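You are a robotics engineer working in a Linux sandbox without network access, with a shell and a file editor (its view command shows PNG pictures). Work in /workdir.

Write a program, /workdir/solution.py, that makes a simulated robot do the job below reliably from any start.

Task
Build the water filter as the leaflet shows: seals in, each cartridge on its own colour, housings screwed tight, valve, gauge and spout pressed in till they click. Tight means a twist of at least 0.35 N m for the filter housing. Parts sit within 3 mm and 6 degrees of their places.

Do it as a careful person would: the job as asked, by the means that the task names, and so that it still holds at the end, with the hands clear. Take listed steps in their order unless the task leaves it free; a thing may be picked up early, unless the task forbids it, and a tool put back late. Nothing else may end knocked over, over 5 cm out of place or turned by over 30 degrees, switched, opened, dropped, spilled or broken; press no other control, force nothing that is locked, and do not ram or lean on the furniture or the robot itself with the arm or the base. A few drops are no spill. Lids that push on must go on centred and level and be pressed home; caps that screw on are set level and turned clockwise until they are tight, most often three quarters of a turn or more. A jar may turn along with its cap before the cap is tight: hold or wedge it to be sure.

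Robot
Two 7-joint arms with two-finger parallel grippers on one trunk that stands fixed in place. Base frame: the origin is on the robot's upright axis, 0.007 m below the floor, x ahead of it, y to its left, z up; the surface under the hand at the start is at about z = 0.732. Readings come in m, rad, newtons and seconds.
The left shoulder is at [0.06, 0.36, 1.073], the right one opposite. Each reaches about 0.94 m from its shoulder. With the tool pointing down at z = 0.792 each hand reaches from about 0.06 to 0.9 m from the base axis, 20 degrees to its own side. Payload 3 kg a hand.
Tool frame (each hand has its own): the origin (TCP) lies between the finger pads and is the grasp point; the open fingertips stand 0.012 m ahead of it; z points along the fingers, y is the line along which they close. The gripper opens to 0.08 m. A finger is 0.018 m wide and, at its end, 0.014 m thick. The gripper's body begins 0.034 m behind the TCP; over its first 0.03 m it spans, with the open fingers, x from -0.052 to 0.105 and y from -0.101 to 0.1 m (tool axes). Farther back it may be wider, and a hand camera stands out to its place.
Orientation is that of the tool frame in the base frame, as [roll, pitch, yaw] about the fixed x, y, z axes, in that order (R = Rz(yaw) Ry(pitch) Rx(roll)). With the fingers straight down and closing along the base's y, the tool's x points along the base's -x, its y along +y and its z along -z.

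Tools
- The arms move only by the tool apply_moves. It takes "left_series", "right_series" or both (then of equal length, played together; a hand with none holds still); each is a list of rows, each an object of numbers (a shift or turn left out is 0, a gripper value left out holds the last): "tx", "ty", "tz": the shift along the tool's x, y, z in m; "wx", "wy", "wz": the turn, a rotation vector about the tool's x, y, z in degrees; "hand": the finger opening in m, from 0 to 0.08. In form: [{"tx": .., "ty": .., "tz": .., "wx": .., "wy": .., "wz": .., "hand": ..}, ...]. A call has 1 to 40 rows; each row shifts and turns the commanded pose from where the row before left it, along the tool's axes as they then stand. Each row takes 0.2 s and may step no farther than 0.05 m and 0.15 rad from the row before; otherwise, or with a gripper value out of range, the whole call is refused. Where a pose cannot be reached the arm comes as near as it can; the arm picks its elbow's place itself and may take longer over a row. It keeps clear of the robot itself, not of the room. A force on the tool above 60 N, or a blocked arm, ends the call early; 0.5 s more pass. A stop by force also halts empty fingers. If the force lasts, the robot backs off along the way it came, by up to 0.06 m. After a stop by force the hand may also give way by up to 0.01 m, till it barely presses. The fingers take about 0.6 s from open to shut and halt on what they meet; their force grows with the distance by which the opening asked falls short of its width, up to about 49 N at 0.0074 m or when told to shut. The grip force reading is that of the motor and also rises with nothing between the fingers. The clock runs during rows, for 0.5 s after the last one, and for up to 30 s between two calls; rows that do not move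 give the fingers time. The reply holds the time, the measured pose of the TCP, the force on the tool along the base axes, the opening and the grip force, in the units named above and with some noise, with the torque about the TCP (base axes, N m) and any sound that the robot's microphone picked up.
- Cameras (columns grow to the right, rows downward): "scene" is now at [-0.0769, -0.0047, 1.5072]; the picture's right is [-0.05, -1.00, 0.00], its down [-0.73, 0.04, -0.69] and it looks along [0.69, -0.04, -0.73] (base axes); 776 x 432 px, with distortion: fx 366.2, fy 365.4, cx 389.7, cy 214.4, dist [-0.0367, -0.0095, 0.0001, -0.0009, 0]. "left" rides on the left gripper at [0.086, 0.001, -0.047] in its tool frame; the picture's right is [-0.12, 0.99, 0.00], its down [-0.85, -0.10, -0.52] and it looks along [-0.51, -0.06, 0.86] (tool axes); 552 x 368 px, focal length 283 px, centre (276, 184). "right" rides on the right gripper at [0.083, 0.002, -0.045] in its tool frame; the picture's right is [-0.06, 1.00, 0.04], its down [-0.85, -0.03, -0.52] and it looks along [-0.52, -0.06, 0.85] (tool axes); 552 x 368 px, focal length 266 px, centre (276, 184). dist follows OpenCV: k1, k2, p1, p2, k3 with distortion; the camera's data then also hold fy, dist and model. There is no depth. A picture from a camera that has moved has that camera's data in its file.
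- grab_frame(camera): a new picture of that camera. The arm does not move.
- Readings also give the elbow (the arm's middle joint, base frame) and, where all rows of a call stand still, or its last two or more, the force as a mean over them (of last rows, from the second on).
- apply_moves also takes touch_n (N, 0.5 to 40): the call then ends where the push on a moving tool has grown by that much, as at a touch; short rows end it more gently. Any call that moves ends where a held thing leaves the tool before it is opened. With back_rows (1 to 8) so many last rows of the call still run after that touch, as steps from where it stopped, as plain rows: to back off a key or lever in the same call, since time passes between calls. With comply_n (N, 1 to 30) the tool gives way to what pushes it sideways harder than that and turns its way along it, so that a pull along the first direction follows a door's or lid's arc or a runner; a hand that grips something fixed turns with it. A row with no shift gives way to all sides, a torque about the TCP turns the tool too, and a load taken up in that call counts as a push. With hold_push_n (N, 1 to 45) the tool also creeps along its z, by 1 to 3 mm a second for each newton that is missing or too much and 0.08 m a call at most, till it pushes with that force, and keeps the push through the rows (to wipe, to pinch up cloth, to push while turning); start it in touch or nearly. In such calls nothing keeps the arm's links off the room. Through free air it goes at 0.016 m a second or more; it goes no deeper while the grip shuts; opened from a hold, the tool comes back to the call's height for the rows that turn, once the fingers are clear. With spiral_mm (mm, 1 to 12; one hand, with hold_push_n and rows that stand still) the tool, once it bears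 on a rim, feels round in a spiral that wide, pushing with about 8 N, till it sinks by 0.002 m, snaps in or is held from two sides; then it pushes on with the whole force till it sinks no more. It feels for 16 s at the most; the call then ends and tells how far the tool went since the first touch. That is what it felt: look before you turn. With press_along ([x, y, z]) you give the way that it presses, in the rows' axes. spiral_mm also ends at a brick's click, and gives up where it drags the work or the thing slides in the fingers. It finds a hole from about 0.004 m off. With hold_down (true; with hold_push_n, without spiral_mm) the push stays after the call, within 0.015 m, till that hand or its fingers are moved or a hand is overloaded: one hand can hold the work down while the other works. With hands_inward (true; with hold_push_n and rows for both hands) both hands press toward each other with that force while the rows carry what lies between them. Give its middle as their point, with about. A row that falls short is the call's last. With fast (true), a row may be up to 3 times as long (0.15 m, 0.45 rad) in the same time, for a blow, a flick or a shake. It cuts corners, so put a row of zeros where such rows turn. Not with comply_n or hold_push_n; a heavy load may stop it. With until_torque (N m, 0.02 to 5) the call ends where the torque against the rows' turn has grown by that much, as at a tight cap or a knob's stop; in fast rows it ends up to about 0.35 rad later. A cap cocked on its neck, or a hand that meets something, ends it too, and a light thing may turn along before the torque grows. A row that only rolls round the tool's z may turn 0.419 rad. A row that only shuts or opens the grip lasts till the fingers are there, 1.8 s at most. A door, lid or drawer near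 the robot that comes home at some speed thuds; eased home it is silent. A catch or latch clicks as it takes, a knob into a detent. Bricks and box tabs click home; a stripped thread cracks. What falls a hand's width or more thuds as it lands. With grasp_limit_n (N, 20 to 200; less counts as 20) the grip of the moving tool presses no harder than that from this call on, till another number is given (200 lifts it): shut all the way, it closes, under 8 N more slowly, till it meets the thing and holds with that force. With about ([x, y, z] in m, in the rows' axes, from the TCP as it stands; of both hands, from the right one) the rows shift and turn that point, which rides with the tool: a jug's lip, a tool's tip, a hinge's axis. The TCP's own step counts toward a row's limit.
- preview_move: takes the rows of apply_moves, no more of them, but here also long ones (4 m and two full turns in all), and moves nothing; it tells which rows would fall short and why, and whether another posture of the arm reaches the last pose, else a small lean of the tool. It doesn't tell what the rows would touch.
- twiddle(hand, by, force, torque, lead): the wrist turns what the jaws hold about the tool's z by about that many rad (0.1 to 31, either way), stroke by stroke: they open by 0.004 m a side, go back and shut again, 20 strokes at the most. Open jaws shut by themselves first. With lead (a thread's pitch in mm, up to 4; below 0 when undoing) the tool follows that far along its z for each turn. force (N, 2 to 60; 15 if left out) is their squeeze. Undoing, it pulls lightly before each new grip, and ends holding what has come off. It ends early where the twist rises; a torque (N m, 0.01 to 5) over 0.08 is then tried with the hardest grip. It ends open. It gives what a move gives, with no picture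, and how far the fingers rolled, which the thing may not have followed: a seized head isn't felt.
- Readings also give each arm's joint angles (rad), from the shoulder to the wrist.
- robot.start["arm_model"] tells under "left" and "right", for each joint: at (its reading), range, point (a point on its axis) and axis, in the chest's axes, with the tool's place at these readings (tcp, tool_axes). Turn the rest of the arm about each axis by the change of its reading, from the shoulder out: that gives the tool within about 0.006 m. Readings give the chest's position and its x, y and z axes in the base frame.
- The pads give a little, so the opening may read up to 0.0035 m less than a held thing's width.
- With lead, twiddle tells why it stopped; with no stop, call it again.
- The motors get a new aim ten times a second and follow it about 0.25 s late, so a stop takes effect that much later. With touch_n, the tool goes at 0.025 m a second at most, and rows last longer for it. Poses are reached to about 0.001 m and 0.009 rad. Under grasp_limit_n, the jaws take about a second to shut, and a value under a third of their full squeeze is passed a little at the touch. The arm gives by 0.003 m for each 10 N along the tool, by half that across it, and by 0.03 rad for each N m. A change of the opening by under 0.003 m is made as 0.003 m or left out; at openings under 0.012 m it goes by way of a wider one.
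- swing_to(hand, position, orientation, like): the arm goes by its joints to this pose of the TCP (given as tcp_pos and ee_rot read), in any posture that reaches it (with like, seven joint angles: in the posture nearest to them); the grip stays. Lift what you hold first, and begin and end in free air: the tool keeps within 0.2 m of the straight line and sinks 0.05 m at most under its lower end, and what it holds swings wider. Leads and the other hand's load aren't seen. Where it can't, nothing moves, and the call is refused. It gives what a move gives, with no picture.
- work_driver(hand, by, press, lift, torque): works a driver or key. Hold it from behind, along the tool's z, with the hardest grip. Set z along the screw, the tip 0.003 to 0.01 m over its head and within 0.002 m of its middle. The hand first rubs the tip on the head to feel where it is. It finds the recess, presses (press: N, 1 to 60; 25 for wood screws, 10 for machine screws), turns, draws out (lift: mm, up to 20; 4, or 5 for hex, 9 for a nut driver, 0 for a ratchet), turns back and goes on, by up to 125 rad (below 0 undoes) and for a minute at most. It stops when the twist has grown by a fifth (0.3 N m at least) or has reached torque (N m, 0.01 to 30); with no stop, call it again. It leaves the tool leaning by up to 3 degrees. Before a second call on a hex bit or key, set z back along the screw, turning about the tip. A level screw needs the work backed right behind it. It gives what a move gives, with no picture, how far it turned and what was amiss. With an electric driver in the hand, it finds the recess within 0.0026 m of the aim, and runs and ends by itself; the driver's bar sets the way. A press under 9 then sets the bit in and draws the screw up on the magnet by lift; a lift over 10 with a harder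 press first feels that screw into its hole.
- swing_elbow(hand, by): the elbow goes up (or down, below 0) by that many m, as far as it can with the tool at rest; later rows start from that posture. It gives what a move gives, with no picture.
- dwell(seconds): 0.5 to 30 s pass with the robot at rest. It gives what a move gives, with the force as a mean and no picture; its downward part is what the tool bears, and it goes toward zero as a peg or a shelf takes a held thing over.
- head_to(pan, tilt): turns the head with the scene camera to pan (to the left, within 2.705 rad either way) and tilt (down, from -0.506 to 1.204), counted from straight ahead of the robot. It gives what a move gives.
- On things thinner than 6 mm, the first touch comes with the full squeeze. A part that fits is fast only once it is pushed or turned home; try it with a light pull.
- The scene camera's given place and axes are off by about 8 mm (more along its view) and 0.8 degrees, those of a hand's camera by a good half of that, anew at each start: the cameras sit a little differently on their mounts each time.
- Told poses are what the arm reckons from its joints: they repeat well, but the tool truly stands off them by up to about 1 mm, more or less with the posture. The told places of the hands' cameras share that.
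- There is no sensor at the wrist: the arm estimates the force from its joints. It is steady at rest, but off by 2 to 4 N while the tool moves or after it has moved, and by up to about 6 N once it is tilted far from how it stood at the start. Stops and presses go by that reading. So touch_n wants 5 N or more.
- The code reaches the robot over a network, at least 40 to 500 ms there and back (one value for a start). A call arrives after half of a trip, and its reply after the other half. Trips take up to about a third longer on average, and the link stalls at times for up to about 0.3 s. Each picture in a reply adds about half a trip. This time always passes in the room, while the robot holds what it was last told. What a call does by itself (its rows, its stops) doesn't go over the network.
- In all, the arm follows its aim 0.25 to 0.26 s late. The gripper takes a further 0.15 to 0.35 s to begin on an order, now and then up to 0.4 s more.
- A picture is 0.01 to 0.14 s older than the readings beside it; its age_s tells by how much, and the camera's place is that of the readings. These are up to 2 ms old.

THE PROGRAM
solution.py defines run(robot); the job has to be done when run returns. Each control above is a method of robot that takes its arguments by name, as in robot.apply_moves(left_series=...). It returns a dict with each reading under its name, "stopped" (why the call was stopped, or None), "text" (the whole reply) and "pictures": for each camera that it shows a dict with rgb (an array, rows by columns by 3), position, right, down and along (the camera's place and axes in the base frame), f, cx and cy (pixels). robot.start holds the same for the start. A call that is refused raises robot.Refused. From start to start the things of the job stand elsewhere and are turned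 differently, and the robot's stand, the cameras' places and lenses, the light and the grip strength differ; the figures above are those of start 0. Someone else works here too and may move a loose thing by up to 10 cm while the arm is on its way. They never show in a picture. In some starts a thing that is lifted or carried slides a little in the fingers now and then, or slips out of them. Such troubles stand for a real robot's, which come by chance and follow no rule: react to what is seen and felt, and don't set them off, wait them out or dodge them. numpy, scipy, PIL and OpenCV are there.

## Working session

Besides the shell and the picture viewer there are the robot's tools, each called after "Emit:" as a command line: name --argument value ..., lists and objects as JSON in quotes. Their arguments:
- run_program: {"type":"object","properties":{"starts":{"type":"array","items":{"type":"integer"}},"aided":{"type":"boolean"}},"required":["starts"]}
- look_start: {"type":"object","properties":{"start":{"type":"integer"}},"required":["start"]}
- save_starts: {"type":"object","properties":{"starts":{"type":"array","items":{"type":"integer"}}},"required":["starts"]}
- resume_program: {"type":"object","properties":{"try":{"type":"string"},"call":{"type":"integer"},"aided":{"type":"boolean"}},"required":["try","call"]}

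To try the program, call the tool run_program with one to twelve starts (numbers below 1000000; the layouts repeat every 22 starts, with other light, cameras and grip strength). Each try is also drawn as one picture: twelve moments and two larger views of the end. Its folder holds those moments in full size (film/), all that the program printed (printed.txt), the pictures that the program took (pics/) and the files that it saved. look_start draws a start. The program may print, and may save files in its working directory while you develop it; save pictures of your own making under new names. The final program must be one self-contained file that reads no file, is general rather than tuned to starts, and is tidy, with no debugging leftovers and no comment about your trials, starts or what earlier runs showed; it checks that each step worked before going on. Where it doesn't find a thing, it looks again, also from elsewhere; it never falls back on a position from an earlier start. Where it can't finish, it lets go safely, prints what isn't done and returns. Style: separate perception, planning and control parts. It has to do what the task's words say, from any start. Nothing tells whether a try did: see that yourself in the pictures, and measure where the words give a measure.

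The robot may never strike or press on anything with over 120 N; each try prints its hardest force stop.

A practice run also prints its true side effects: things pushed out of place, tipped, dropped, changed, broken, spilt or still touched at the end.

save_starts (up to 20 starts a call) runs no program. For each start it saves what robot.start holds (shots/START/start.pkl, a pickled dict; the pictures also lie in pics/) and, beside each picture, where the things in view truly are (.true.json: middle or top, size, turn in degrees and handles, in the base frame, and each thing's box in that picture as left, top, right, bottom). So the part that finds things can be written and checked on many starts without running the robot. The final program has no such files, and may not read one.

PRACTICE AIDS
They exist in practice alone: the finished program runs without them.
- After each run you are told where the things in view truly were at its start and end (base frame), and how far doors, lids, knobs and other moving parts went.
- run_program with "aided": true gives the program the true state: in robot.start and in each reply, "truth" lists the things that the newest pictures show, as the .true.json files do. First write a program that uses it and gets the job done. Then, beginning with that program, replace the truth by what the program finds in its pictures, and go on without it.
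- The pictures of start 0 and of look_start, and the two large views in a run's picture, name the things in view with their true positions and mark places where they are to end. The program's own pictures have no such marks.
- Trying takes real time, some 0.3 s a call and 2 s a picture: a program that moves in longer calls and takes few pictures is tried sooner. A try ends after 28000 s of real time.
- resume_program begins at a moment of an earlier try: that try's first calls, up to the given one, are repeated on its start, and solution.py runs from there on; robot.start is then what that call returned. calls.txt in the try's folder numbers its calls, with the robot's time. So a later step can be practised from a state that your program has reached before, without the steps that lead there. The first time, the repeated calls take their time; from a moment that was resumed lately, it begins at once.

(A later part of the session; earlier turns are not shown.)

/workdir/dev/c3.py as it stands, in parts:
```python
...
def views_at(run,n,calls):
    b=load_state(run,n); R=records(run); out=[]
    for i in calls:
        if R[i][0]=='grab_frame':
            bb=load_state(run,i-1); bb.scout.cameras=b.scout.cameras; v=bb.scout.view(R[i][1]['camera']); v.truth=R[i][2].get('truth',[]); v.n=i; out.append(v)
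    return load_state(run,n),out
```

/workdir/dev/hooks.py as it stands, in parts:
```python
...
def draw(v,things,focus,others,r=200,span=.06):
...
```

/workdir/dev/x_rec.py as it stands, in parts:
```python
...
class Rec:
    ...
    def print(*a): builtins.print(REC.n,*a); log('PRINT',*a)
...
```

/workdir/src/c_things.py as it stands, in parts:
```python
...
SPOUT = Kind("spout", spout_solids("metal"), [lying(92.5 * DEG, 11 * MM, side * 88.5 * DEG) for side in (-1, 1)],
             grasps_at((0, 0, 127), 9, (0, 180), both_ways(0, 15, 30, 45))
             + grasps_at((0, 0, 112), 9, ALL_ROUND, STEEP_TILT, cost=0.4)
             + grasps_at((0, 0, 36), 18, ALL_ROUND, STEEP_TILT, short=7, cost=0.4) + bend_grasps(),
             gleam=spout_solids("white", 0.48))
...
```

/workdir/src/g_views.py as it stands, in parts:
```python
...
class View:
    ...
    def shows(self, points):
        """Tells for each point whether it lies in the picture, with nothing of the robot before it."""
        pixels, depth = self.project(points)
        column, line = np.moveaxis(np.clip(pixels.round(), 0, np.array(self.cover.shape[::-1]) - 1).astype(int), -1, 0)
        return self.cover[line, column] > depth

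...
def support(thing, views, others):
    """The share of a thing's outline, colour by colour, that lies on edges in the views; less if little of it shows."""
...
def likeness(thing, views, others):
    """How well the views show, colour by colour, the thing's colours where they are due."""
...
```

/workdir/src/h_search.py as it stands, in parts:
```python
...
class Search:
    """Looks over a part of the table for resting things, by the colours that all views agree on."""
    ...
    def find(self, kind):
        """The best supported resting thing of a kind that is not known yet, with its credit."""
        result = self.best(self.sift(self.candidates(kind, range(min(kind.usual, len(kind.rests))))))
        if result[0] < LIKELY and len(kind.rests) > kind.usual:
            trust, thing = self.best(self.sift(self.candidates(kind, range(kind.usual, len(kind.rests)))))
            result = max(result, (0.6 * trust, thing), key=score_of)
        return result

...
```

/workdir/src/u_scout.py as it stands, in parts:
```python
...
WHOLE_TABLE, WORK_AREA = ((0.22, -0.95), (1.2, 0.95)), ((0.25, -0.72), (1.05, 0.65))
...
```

```bash
cd /workdir; cat dev/c3.py; cat dev/hooks.py; cat dev/x_rec.py; cat dev/b1.py dev/b1.sh; ls runs | tail -20
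```

```text
import sys; __name__='x'; A=sys.argv[1:]
exec(open('/workdir/dev/replay.py').read())
def views_of(run):
    R=records(run); start=decode(R[0][2])
    class Rb: pass
    rb=Rb(); rb.start=start; rig=Rig(rb); w=World(.73); sc=Scout(rig,Tactician(Planner(w,rig.limbs)),None); out={}
    for i,(n,k,r) in enumerate(R[1:],1):
        if isinstance(r,str): continue
        if n=='grab_frame':
            rig.picture=lambda c: decode(r)['pictures'][c]; v=sc.view(k['camera']); v.truth=r.get('truth',[]); v.hand=k['camera']; out[i]=v
        else: rig.note(r)
    for c in sc.cameras.values(): c.grey=table_colour([v for v in list(out.values())[:10] if v.camera is c],.725)
    return sc,out
def true_base(v):
    t=[t for t in v.truth if 'base' in t['name']]
    return t and flat_pose(*t[0]['centre'][:2],t[0]['foot_top_z'][0],t[0]['yaw']*DEG)

class REC: n=0; truth=[]
from functools import lru_cache
records=lru_cache(4)(records)
@lru_cache(8)
def states(run): return pickle.load(open((glob.glob(f'/workdir/runs/{run}*/states.pkl')+[f'/workdir/data/states/{run}.pkl'])[0],'rb'))
def load_state(run,n,loose=False):
    """A builder as it was after call n, on a replay that goes on from there."""
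    global REC,_logf
    S=states(run)[n]; rp=Replay(run); _logf=sys.stdout if os.environ.get('V') else open('/tmp/replay.txt','a'); REC=Rec(rp); b=Builder(REC); rp.i=REC.n=n
    w=b.world; w.table=S['table']; w.extent=None if S['extent'] is None else Delaunay(S['extent'])
    K={k.name:k for k in [BASE,LEAFLET,UNSEEN,*STOCK]}
    w.things=[Thing(K[k],p) for k,p,m in S['things']]
    for t,(k,p,m) in zip(w.things,S['things']):
        if m: w.mount(t)
    if S['clutter']:
        g=Grid((0,0),(1,1),.1); g.__dict__=S['clutter'][0]; w.clutter=Clutter(g,{}); w.clutter.gaps={k:v.astype(float) for k,v in S['clutter'][1].items()}
    for h,c in b.scout.cameras.items(): c.pose,c.grey=S['cams'][h]
    b.rig.aims=dict(S['aims']); b.parts={SEATS[s]:w.things[t] for s,t in S['parts'].items() if t is not None}
    b.rig.reply=next(r[2] for r in rp.R[n::-1] if r[0]!='grab_frame' and not isinstance(r[2],str))
    for h,l in b.rig.limbs.items():
        l.joints,l.tool,l.opening,i,g=S['limbs'][h]; l.load=None if i is None else w.things[i]; l.grasp=g and Grasp(**{k:g[k] for k in ('frame','width','opening','cost')})
    return b
def views_at(run,n,calls):
    b=load_state(run,n); R=records(run); out=[]
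    for i in calls:
        if R[i][0]=='grab_frame':
            bb=load_state(run,i-1); bb.scout.cameras=b.scout.cameras; v=bb.scout.view(R[i][1]['camera']); v.truth=R[i][2].get('truth',[]); v.n=i; out.append(v)
    return load_state(run,n),out
hook(Scout,'refresh',lambda s,b,r,t,views,**k: log('   refresh',t.kind.name,'moved',(t.middle-apply(b,t.kind.middle))*1e3,'%.1fdeg'%(gap(b,t.pose)[1]/DEG),'sup %.2f like %.2f'%(support(t,views,s.world.things),likeness(t,views,s.world.things)),rel(s.world.mounted[t]) if t in s.world.mounted else '',tr(t)),lambda s,t,*a,**k:t.pose)
def _ml(s,b,views,hand,*a,**k):
    l=s.rig.limbs[hand]; w=s.world
    if views: log('   load slid',rel(inverse(l.grasp.frame)@b),'in base',rel(inverse(w.base.pose)@l.load.pose),'sup',np.array([[support(t,[v],w.things) for v in views] for t in (l.load,w.base)]).ravel(),'d',np.array([norm(place(v.pose)-place(l.load.pose)) for v in views]),tr(l.load),'| base',tr(w.base)[8:])
hook(Scout,'measure_load',_ml,lambda s,hand,*a,**k:s.rig.limbs[hand].grasp.frame)
hook(Scout,'calibrate',lambda s,b,r,*a: log('   cams',[rel(c.pose) for c in s.cameras.values()],'table %.4f'%s.world.table,tr(s.world.base)))
hook(Search,'best',lambda s,b,r,*a,**k: r and r[1] and log('   found',r[1].kind.name,'%.2f'%r[0],r[1].middle*1e3))
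hook(Builder,'fill',None,lambda s,seat: log('=====',seat.name))
hook(Tactician,'pick',lambda s,b,r,*a: log('   pick',[h and '%s tilt %.0f w%.0f cost %.1f'%(h.hand,h.grasp.tilt/DEG,h.grasp.width*1e3,h.cost) for h in r]))
hook(Scout,'relocate',lambda s,b,r,t,*a: log('   relocate',t.kind.name,'moved',(t.middle-apply(b,t.kind.middle))*1e3,'%.1fdeg'%(gap(b,t.pose)[1]/DEG),tr(t)),lambda s,t,*a,**k:t.pose)
hook(Tactician,'stroke',lambda s,b,r,t,turn,*a: r and log('   stroke %.2f of %.2f %s tilt %.0f w%.0f cost %.1f'%(r[1],turn,r[0].hand,r[0].grasp.tilt/DEG,r[0].grasp.width*1e3,r[0].cost)))
hook(Search,'in_seat',lambda s,b,r,t: log('   in_seat %.2f'%r[0],rel(inverse(s.world.base.pose)@r[1].pose),tr(r[1])))
def draw(v,things,focus,others,r=200,span=.06):
    sc=float(np.clip(r/(span*v.focal/norm(focus-place(v.pose))),1,8)); c=v.project(focus)[0]; c=np.clip(c,0,[552,368])
    M=np.array([[sc,0,r-sc*c[0]],[0,sc,r-sc*c[1]]]); im=cv2.warpAffine(np.clip(v.rgb/v.camera.grey*95,0,255).astype(np.uint8)[...,::-1].copy(),M,(2*r,2*r),flags=cv2.INTER_CUBIC)
    for t in things:
        l=outline(t,place(v.pose),span/25,others); l=l[v.shows(l.points)]
        for p in v.project(l.points)[0]@M[:,:2].T+M[:,2]:
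            x,y=int(round(p[0])),int(round(p[1]))
            if 0<=x<2*r and 0<=y<2*r: im[y:y+2,x:x+2]=(0,255,0)
    cv2.putText(im,str(REC.n),(4,18),0,.6,(0,255,255),2); return im
SHEET=[]; DRAW=[int(x) for x in os.environ.get('DRAW','').split(',') if x]
def show(views,things,focus,others):
    if REC.n in DRAW:
        SHEET.extend(draw(v,things,focus,others,span=float(os.environ.get('SPAN',.06))) for v in views[:4]); L=SHEET+[SHEET[0]*0]*(-len(SHEET)%4 if len(SHEET)>4 else 0)
        cv2.imwrite('/workdir/dev/a.png',np.vstack([np.hstack(L[i:i+4]) for i in range(0,len(L),4)]))
hook(Scout,'measure_load',lambda s,b,v,hand,*a,**k: v and show(v,[s.rig.limbs[hand].load,s.world.base],place(s.rig.limbs[hand].load.pose),s.world.things))
hook(Scout,'refresh',lambda s,b,r,t,views,**k: (t.kind is not BASE or os.environ.get('BASE')) and show(views,[t,s.world.base],t.middle,s.world.things))
if hasattr(Scout,'feel_table'): hook(Scout,'feel_table',lambda s,b,r: log('   table %.4f -> %.4f'%(b,s.world.table)),lambda s:s.world.table)
# ---- development only: records every call and prints what perception found
import pickle,time,traceback,os
np.set_printoptions(precision=2,suppress=True,linewidth=200)
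LOG=[]
def log(*a):
    s=' '.join(str(x) for x in a); LOG.append(s); _logf.write(s+'\n'); _logf.flush()
def brief(name,kw,r):
    if name=='grab_frame': return 'pic '+kw['camera']
    h=kw.get('hand') or ('left' if 'left_series' in kw else 'right'); rows=kw.get(h+'_series',[])
    what='swing' if name=='swing_to' else 'grip %.0f'%(rows[0]['hand']*1e3) if len(rows)==1 and list(rows[0])==['hand'] else 'rows%d'%len(rows) if rows else name
    opt={k:v for k,v in kw.items() if k in('touch_n','until_torque','hold_push_n','spiral_mm')}
    extra=[l for l in r['text'].split('\n') if not l.startswith(('t:','left_','right_','chest','head pan')) and 'joints allow' not in l and 'stops so far' not in l]
    extra=[l.replace('the force on the tool','F').replace('The commanded pose now lies on','CMD')[:170] for l in extra]
    return f"{h[0]} {what} {opt or ''} t{r['t']:.0f} p{np.array(r[h+'_tcp_pos'])*1e3} F{np.array(r[h+'_contact_force'])} T{np.array(r[h+'_ft_torque'])} w{r[h+'_width']*1e3:.1f} {extra or ''}"+(f" q{np.array(r[h+'_joint angles'])}" if name=='swing_to' else '')
class Rec:
    def __init__(s,robot): s.r=robot; s.start=robot.start; s.Refused=robot.Refused; s.n=0; s.truth=[]; s.f=None if 'Replay' in globals() else open('rec.pkl','wb'); s.save(('start',{},robot.start))
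    def save(s,x):
        if s.f:
            n,k,r=x
            if isinstance(r,dict) and r.get('pictures'): r=dict(r,pictures={c:dict(p,rgb=cv2.imencode('.png',p['rgb'],[cv2.IMWRITE_PNG_COMPRESSION,1])[1]) for c,p in r['pictures'].items()})
            pickle.dump((n,k,r),s.f); s.f.flush()
    def __getattr__(s,name):
        def f(**kw):
            snapshot(s.n); s.n+=1
            try: r=getattr(s.r,name)(**kw)
            except s.Refused as e: s.save((name,kw,str(e))); log(s.n,'REFUSED',name,e); raise
            s.save((name,kw,r)); log(s.n,brief(name,kw,r))
            if name=='grab_frame': s.truth=r.get('truth',[])
            return r
        return f
def rel(f): return '%s r%s'%(place(f)*1e3,rotvec(f[:3,:3])/DEG)
def tr(thing):
    c=apply(thing.pose,np.mean([[sg*max(sg*s.frame[i,3]+s.extent(s.frame[i,:3]) for s in thing.kind.solids) for i in range(3)] for sg in (-1,1)],0)-(thing.kind is BASE)*1.5*MM*EZ); ts=[t for t in REC.truth if thing.kind.name.split()[-1] in t['name'] and 'centre' in t]
    if not ts: return ''
    t=min(ts,key=lambda t:norm(t['centre']-c)); return 'TE %s yaw %s tilt %s'%((t['centre']-c)*1e3,t.get('yaw'),t.get('tilt'))
def hook(cls,name,after=None,before=None):
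    f=getattr(cls,name)
    def g(s,*a,**k):
        b=before(s,*a,**k) if before else None
        r=None
        try: r=f(s,*a,**k); return r
        finally:
            if after:
                try: after(s,b,r,*a,**k)
                except Exception: log('hook',traceback.format_exc())
    setattr(cls,name,g)
exec(open('/workdir/dev/hooks.py').read())
exec(open('/workdir/dev/snap.py').read())
_run=run
def run(robot):
    global REC,_logf,print
    _logf=open('log.txt' if 'Replay' not in globals() else '/tmp/replay.txt','w'); REC=Rec(robot); t0=time.time(); c0=time.process_time()
    import builtins
    def print(*a): builtins.print(REC.n,*a); log('PRINT',*a)
    try: _run(REC)
    except Exception: print(traceback.format_exc()[-900:])
    if 'Replay' not in globals(): pickle.dump(STATES,open('states.pkl','wb'))
    print('real %.0f cpu %.0f'%(time.time()-t0,time.process_time()-c0))
"""b1.py cases...: find_missing on recorded surveys (n = old survey, RUN = a full run's first views)"""
exec(open('/workdir/dev/c3.py').read())
_logf=open('/tmp/b1.log','a'); A=[a for a in A]
NAMES={'red seal':SEAL,'white sed':CARTRIDGES['white'],'black carb':CARTRIDGES['black'],'orange min':CARTRIDGES['orange'],'housing':HOUSING,'valve':VALVE,'gauge':GAUGE,'spout':SPOUT,'block':BLOCK,'rest':REST}
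def case(a):
    if a.isdigit():
        d=pickle.load(open(f'/workdir/data/s{a}.pkl','rb')); arms={h:Arm(d['start'],h) for h in HANDS}; cams={h:Camera(d['mounts'][h]) for h in HANDS}; V=[]
        for c,p,l in d['views'][1:]:
            L={h:Limb(arms[h],*l[h]) for h in HANDS}; V.append(View(p,cams[c],np.vstack([carried(L[c].tool,finger_balls(L[c].opening)),L[other(c)].balls()])))
        for c in cams.values(): c.grey=table_colour([v for v in V if v.camera is c],.73)
        sc=Scout.__new__(Scout); sc.cameras=cams; V[0].truth=d['truth']; f=true_base(V[0]); sc.world=w=World(f[2,3]); w.things=[Thing(BASE,f)]
        return sc,sc.calibrate(V,1,8,4,3),d['truth']
    R=records(a); n=next(n for n,s in states(a).items() if len(s['things'])>5 and sum(r[0]=='grab_frame' for r in R[:n+1])>=16 and R[n+1][0]=='grab_frame')
    b,V=views_at(a,n,range(1,n+1)); b.world.things=[b.world.base]; T={}
    for v in V:
        for t in v.truth:
            if 'centre' in t: T[t['name'],tuple(np.round(t['centre'],2))]=t
    return b.scout,V,list(T.values())
if __name__=='x' and A:
  for a in A:
    sc,V,T=case(a); t0=time.time(); sc.find_missing(V); w=sc.world; out=[]; dt=time.time()-t0
    for nm,k in NAMES.items():
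        ts=[t['centre'] for t in T if nm in t['name']]; got=w.all_of(k)
        if len(got)<STOCK[k]: out.append('MISSING '+nm)
        for g in got:
            e=min([norm((g.middle-c)[:2]) for c in ts],default=-1); c=credit(g,V,w.things)
            if e>.012 or c<.25 or 'black' in nm: out.append('%s%s %.2f'%(nm[:5],' WRONG %.0f'%(e*1e3) if e>.012 else '?'*int(e<0),c))
    print(a,'t%.0f'%dt,len(w.all_of(LEAFLET)),'; '.join(out),flush=True)
export OMP_NUM_THREADS=1; cd /workdir
python dev/b1.py 0 1 2 3 4 5 6 7 8 9 033_start23 033_start25 033_start22 > /tmp/o1.txt 2>&1 &
python dev/b1.py 10 11 12 13 14 15 16 17 18 19 20 21 032_start24 033_start26 > /tmp/o2.txt 2>&1; wait; cat /tmp/o1.txt /tmp/o2.txt
031_start0
031_start4
032_start22
032_start23
032_start24
033_start22
033_start23
033_start25
033_start26
034_start16
034_start7
036_start9
037_start5
037_start9
038_start10
038_start13
038_start19
038_start31
038_start6
038_start8
```

```bash
cd /workdir; cat dev/ed.py dev/lg.py dev/pp.py; du -sh runs; df -h . | tail -1
```

```text
def sub(f,a,b,n=1):
    import glob
    f=glob.glob('/workdir/src/'+f+'_*.py')[0] if len(f)==1 else f
    s=open(f).read(); assert s.count(a)>=1,(f,a); assert n==0 or s.count(a)==n,(f,a,s.count(a)); open(f,'w').write(s.replace(a,b))
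def cut(f,a,b,new):
    """replaces from the start of a up to the start of b"""
    import glob
    f=glob.glob('/workdir/src/'+f+'_*.py')[0] if len(f)==1 else f
    s=open(f).read(); assert s.count(a)==1,(f,a,s.count(a)); i=s.index(a); j=s.index(b,i+1) if b else len(s); open(f,'w').write(s[:i]+new+s[j:])
"""lg.py RUN from to [width] [regex]: compact log between call numbers"""
import sys,glob,re
a,b=int(sys.argv[2]),int(sys.argv[3]); W=int(sys.argv[4]) if len(sys.argv)>4 else 170; rx=sys.argv[5] if len(sys.argv)>5 else '.'; n=0
for l in open(glob.glob(f'/workdir/runs/{sys.argv[1]}*/log.txt')[0] if sys.argv[1]!='r' else '/tmp/replay.txt'):
    m=re.match(r'(\d+) ',l)
    if m: n=int(m[1])
    if a<=n<=b and re.search(rx,l):
        l=re.sub(r'(?<=[pFr ])\[([-\d. e+]*)\]',lambda m:'['+' '.join('%.1f'%float(x) if abs(float(x))>=1 else ('%.2f'%float(x)).replace('0.','.') for x in m[1].split())+']',l)
        l=re.sub(r' +',' ',l).replace("{'touch_n': ",'{').replace(' t%s'%'',' t').strip()
        l=re.sub(r' t\d+ ',' ',l)
        print(((str(n)+' ') if not m else '')+l[:W])
"""pp.py RUN scale ncols call... : montage of a run's own pictures"""
import sys,glob,cv2,pickle,numpy as np
R=[]
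with open(glob.glob(f'/workdir/runs/{sys.argv[1]}*/rec.pkl')[0],'rb') as f:
    while True:
        try: R.append(pickle.load(f))
        except EOFError: break
sc=float(sys.argv[2]); nc=int(sys.argv[3]); L=[]
for n in sys.argv[4:]:
    n=str(next(i for i in range(int(n),len(R)) if R[i][0]=='grab_frame'))
    im=cv2.resize(cv2.imdecode(list(R[int(n)][2]['pictures'].values())[0]['rgb'],1)[...,::-1].copy(),None,fx=sc,fy=sc,interpolation=cv2.INTER_CUBIC); cv2.putText(im,n,(4,18),0,.6,(0,255,255),2); L.append(im)
while len(L)%nc: L.append(L[0]*0)
cv2.imwrite('/workdir/dev/a.png',np.vstack([np.hstack(L[i:i+nc]) for i in range(0,len(L),nc)]))
2.7G	runs
/dev/vda        252G  4.4G   77G   6% /
```

```bash
cd /workdir; python dev/lg.py 038_start6 690 860 200 'PRINT|=====|in_seat|relocate|pick|found spout|pic '
```

```text
690 pic right
692 pic left
693 pic right
698 pic left
699 pic right
701 pic left
702 pic right
707 pic right
710 pic right
710 PRINT spout: the spout is not where it was
714 pic right
717 pic right
719 pic right
722 pic left
724 pic left
726 pic left
728 pic left
730 pic left
734 pic right
736 pic right
738 pic right
740 pic right
743 pic right
743 found spout 0.08 [954.3 15.6 726.1]
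743 found spout 0.00 [740.5 -444.7 797.3]
743 in_seat 0.04 [116.2 -43.5 28.8] r[-2.4 -1.8 53.6] TE [59.2 -28.5 -98.9] yaw 54.0 tilt 93
745 pic right
748 pic right
751 pic right
751 found spout 0.06 [620.2 -310.1 726.1]
751 relocate spout moved [.00 .00 .00] 0.0deg TE [87.0 -23.1 -.10] yaw 54.0 tilt 93
753 pic right
755 pic right
758 pic right
758 found spout 0.05 [665.1 -270.0 726.1]
758 relocate spout moved [.00 .00 .00] 0.0deg TE [48.0 -12.4 -.10] yaw 54.0 tilt 93
761 pic right
763 pic right
765 pic right
765 found spout 0.15 [633.2 -240.3 726.1]
765 relocate spout moved [-54.8 17.7 .00] 179.2deg TE [-6.4 -10.2 -.06] yaw 54.0 tilt 93
765 ===== spout
767 pic right
769 pic right
772 pic right
772 found spout 0.29 [633.5 -247.1 726.1]
772 found spout 0.06 [653.0 -284.8 726.1]
772 relocate spout moved [.23 -6.8 .00] 3.5deg TE [-6.5 -3.5 -.07] yaw 54.0 tilt 93
772 pick [None, None]
772 PRINT spout: no spout can be taken
775 pic right
777 pic right
779 pic right
783 pic left
785 pic left
787 pic left
789 pic left
792 pic left
795 pic right
797 pic right
799 pic right
801 pic right
804 pic right
804 found spout 0.04 [1005.4 1.3 726.1]
804 found spout 0.01 [611.8 -363.9 797.3]
804 in_seat 0.03 [113.1 -42.7 26.4] r[-.44 -.36 54.4] TE [59.8 -29.1 -96.5] yaw 54.0 tilt 93
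806 pic right
808 pic right
810 pic right
810 found spout 0.06 [642.1 -326.2 726.1]
810 relocate spout moved [.00 .00 .00] 0.0deg TE [-8.5 -8.3 -.10] yaw 54.0 tilt 93
812 pic right
814 pic right
817 pic right
817 found spout 0.28 [631.6 -246.8 726.1]
817 relocate spout moved [45.6 8.2 .00] 179.6deg TE [-4.9 -3.7 -.08] yaw 54.0 tilt 93
817 ===== spout
820 pic right
822 pic right
825 pic right
825 found spout 0.32 [631.6 -247.9 726.1]
825 found spout 0.05 [633.1 -319.5 726.1]
825 relocate spout moved [-.05 -1.1 .00] 3.8deg TE [-4.9 -2.5 .08] yaw 54.0 tilt 93
825 pick [None, None]
825 PRINT spout: no spout can be taken
827 pic right
829 pic right
832 pic right
835 pic left
837 pic left
839 pic left
841 pic left
843 pic left
846 pic right
848 pic right
850 pic right
852 pic right
854 pic right
854 found spout 0.09 [868.5 -123.5 726.1]
854 found spout 0.03 [603.0 -364.0 797.3]
854 in_seat 0.07 [115.6 -42.6 28.9] r[1.2 -.49 63.2] TE [59.1 -29.2 -99.4] yaw 54.0 tilt 93
856 pic right
858 pic right
860 pic right
860 found spout 0.03 [625.2 -246.1 726.1]
860 found spout 0.11 [594.9 -308.5 726.1]
860 relocate spout moved [.00 .00 .00] 0.0deg TE [-6.6 -7.4 -.10] yaw 54.0 tilt 93
```

```bash
cd /workdir; cat > /tmp/g1.py <<'E'
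exec(open('/workdir/dev/c3.py').read())
b,V=views_at('038_start6',743,range(711,744)); w=b.world
w.things=[t for t in w.things if t.kind is not SPOUT]
print([(t.kind.name,(t.middle*1e3).round()) for t in w.things])
s=Search(V,w,*WORK_AREA); trust,t=s.find(SPOUT); print(trust,t.middle)
L=[draw(v,[t],t.middle,w.things,span=.15) for v in V if v.shows(t.middle)][:6]
print([ (round(support(t,[v],w.things),2),round(likeness(t,[v],w.things),2)) for v in V])
while len(L)%3: L.append(L[0]*0)
cv2.imwrite('/workdir/dev/a.png',np.vstack([np.hstack(L[i:i+3]) for i in range(0,len(L),3)]))
E
OMP_NUM_THREADS=1 python /tmp/g1.py
```

```text
[('base', array([ 626., -108.,  748.])), ('seal', array([ 647., -115.,  748.])), ('seal', array([674., -34., 748.])), ('seal', array([ 620., -197.,  748.])), ('black cartridge', array([ 647., -115.,  796.])), ('white cartridge', array([674., -34., 796.])), ('orange cartridge', array([ 620., -197.,  796.])), ('housing', array([ 647., -115.,  820.])), ('housing', array([674., -34., 821.])), ('housing', array([ 620., -197.,  820.])), ('valve', array([624.,  23., 771.])), ('gauge', array([598., -53., 768.])), ('leaflet', array([ 930., -174.,  850.])), ('leaflet', array([1060.,  395.,  850.])), ('block', array([ 677., -405.,  726.])), ('rest', array([ 744., -126.,  725.]))]
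0.44405594109051516 [ 0.9  -0.03  0.72]
[(np.float64(0.0), np.float64(0.95)), (np.float64(0.0), np.float64(0.95)), (np.float64(0.0), np.float64(0.95)), (np.float64(0.0), np.float64(0.95)), (np.float64(0.17), np.float64(0.91)), (np.float64(0.43), np.float64(0.99)), (np.float64(0.43), np.float64(0.98)), (np.float64(0.0), np.float64(0.95)), (np.float64(0.0), np.float64(0.95)), (np.float64(0.0), np.float64(0.95)), (np.float64(0.38), np.float64(0.97)), (np.float64(0.36), np.float64(0.9)), (np.float64(0.0), np.float64(0.95))]
```

View /workdir/dev/a.png

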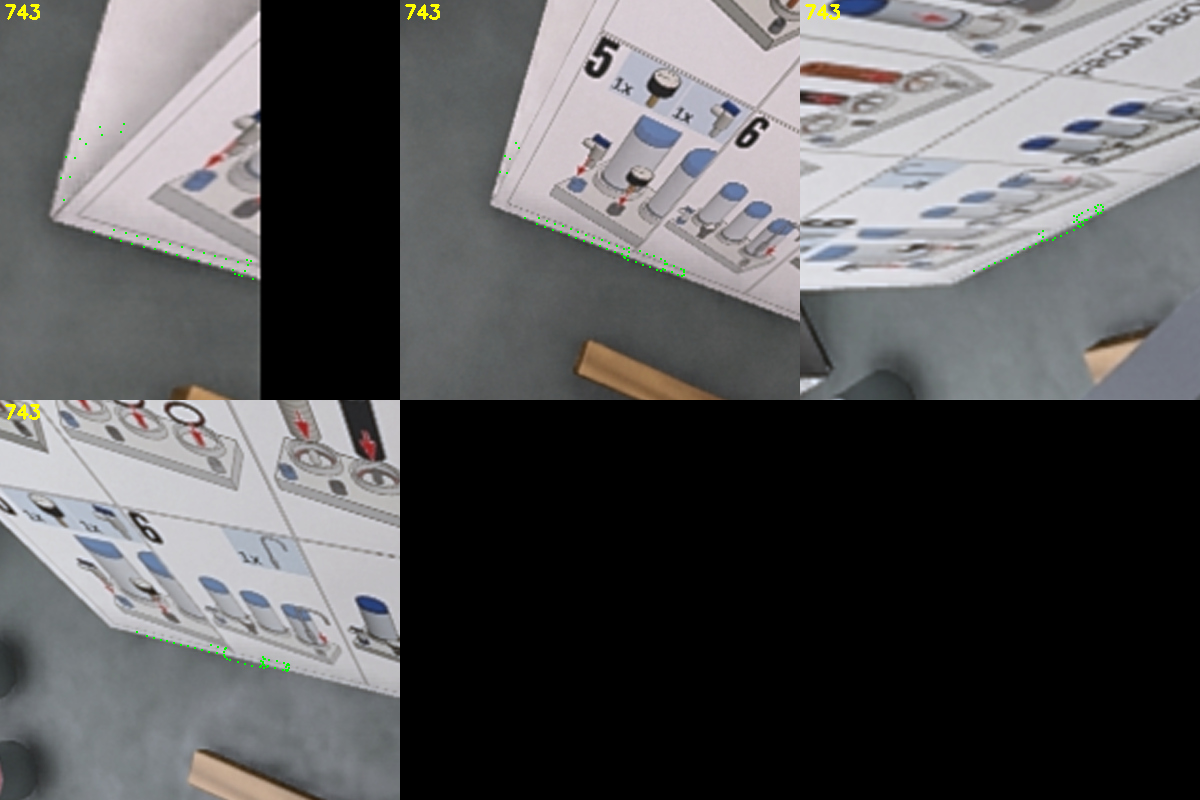

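```bash
cd /workdir; for r in runs/03[2-8]*; do echo -n "$(basename $r): "; grep -h "found spout" $r/log.txt | awk '{printf "%s(z%d) ", $3, $NF+0 ? $NF+0 : $(NF-1)+0}' | cut -c1-200; echo; done
```

```text
032_start22: 0.07(z743) 0.19(z814) 

032_start23: 0.11(z724) 0.22(z797) 0.07(z723) 0.24(z795) 0.03(z723) 0.17(z794) 0.09(z723) 0.25(z795) 0.08(z723) 0.16(z795) 

032_start24: 0.07(z741) 0.28(z813) 0.16(z742) 0.30(z814) 0.24(z814) 0.05(z742) 

033_start22: 0.08(z743) 0.19(z814) 0.07(z740) 0.19(z811) 0.08(z740) 0.22(z811) 0.17(z811) 

033_start23: 0.10(z724) 0.21(z796) 0.09(z724) 0.27(z795) 0.10(z724) 0.27(z795) 0.08(z724) 0.26(z795) 0.09(z724) 0.25(z795) 0.10(z724) 0.19(z795) 0.13(z724) 0.21(z795) 0.20(z724) 0.22(z795) 0.06(z724) 0.28(z795) 0.

033_start25: 0.15(z737) 0.22(z808) 0.10(z739) 0.22(z810) 0.23(z810) 

033_start26: 0.09(z741) 0.18(z812) 0.07(z739) 0.21(z811) 0.06(z739) 0.23(z811) 0.08(z739) 0.23(z811) 0.07(z739) 0.21(z811) 0.09(z739) 0.23(z811) 0.11(z739) 0.31(z811) 0.08(z739) 0.29(z811) 0.09(z739) 0.23(z811) 

034_start16: 0.08(z726) 0.22(z798) 0.05(z725) 0.27(z797) 0.11(z725) 0.30(z797) 0.08(z725) 0.23(z797) 0.08(z725) 0.28(z797) 0.05(z725) 0.19(z797) 0.08(z725) 0.22(z797) 0.08(z725) 0.16(z797) 0.08(z725) 0.26(z797) 

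034_start7: 0.09(z737) 0.34(z808) 0.10(z737) 0.41(z808) 0.09(z737) 0.31(z808) 0.10(z737) 0.29(z808) 0.11(z737) 0.25(z808) 0.06(z737) 0.29(z808) 0.06(z737) 0.34(z808) 0.06(z737) 0.31(z808) 0.28(z808) 

036_start9: 
037_start5: 0.07(z745) 0.23(z816) 0.04(z739) 0.23(z810) 0.09(z739) 0.23(z810) 0.10(z739) 0.25(z810) 0.04(z739) 0.22(z810) 0.25(z810) 0.02(z739) 

037_start9: 0.12(z739) 0.21(z810) 0.10(z740) 0.23(z811) 0.09(z740) 0.21(z811) 0.11(z740) 0.19(z811) 0.07(z740) 0.20(z811) 0.07(z740) 0.20(z811) 0.09(z740) 0.20(z811) 0.08(z740) 0.20(z811) 0.03(z740) 0.22(z811) 

038_start10: 0.10(z727) 0.23(z798) 0.11(z725) 0.23(z796) 0.07(z725) 0.29(z796) 0.24(z796) 0.08(z725) 0.02(z796) 

038_start13: 0.08(z739) 0.24(z810) 0.08(z741) 0.30(z812) 0.06(z741) 0.22(z812) 0.07(z741) 0.27(z812) 0.05(z741) 0.22(z812) 0.07(z741) 0.28(z812) 0.06(z741) 0.28(z812) 0.06(z741) 0.22(z812) 0.07(z741) 0.21(z812) 

038_start19: 0.08(z727) 0.23(z799) 0.08(z727) 0.26(z798) 

038_start31: 0.09(z730) 0.36(z801) 0.12(z740) 0.38(z811) 0.09(z740) 0.33(z811) 0.33(z811) 

038_start6: 0.12(z727) 0.18(z798) 0.12(z726) 0.28(z797) 0.10(z726) 0.28(z797) 0.30(z797) 0.09(z726) 0.08(z726) 0.00(z797) 0.06(z726) 0.05(z726) 0.15(z726) 0.29(z726) 0.06(z726) 0.04(z726) 0.01(z797) 0.06(z726) 0.

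038_start8: 0.09(z737) 0.26(z809) 0.07(z739) 0.31(z810) 0.07(z739) 0.26(z810) 0.04(z739) 0.34(z810) 0.09(z739) 0.30(z810) 0.33(z810) 
grep: runs/036_start9/log.txt: No such file or directory
```

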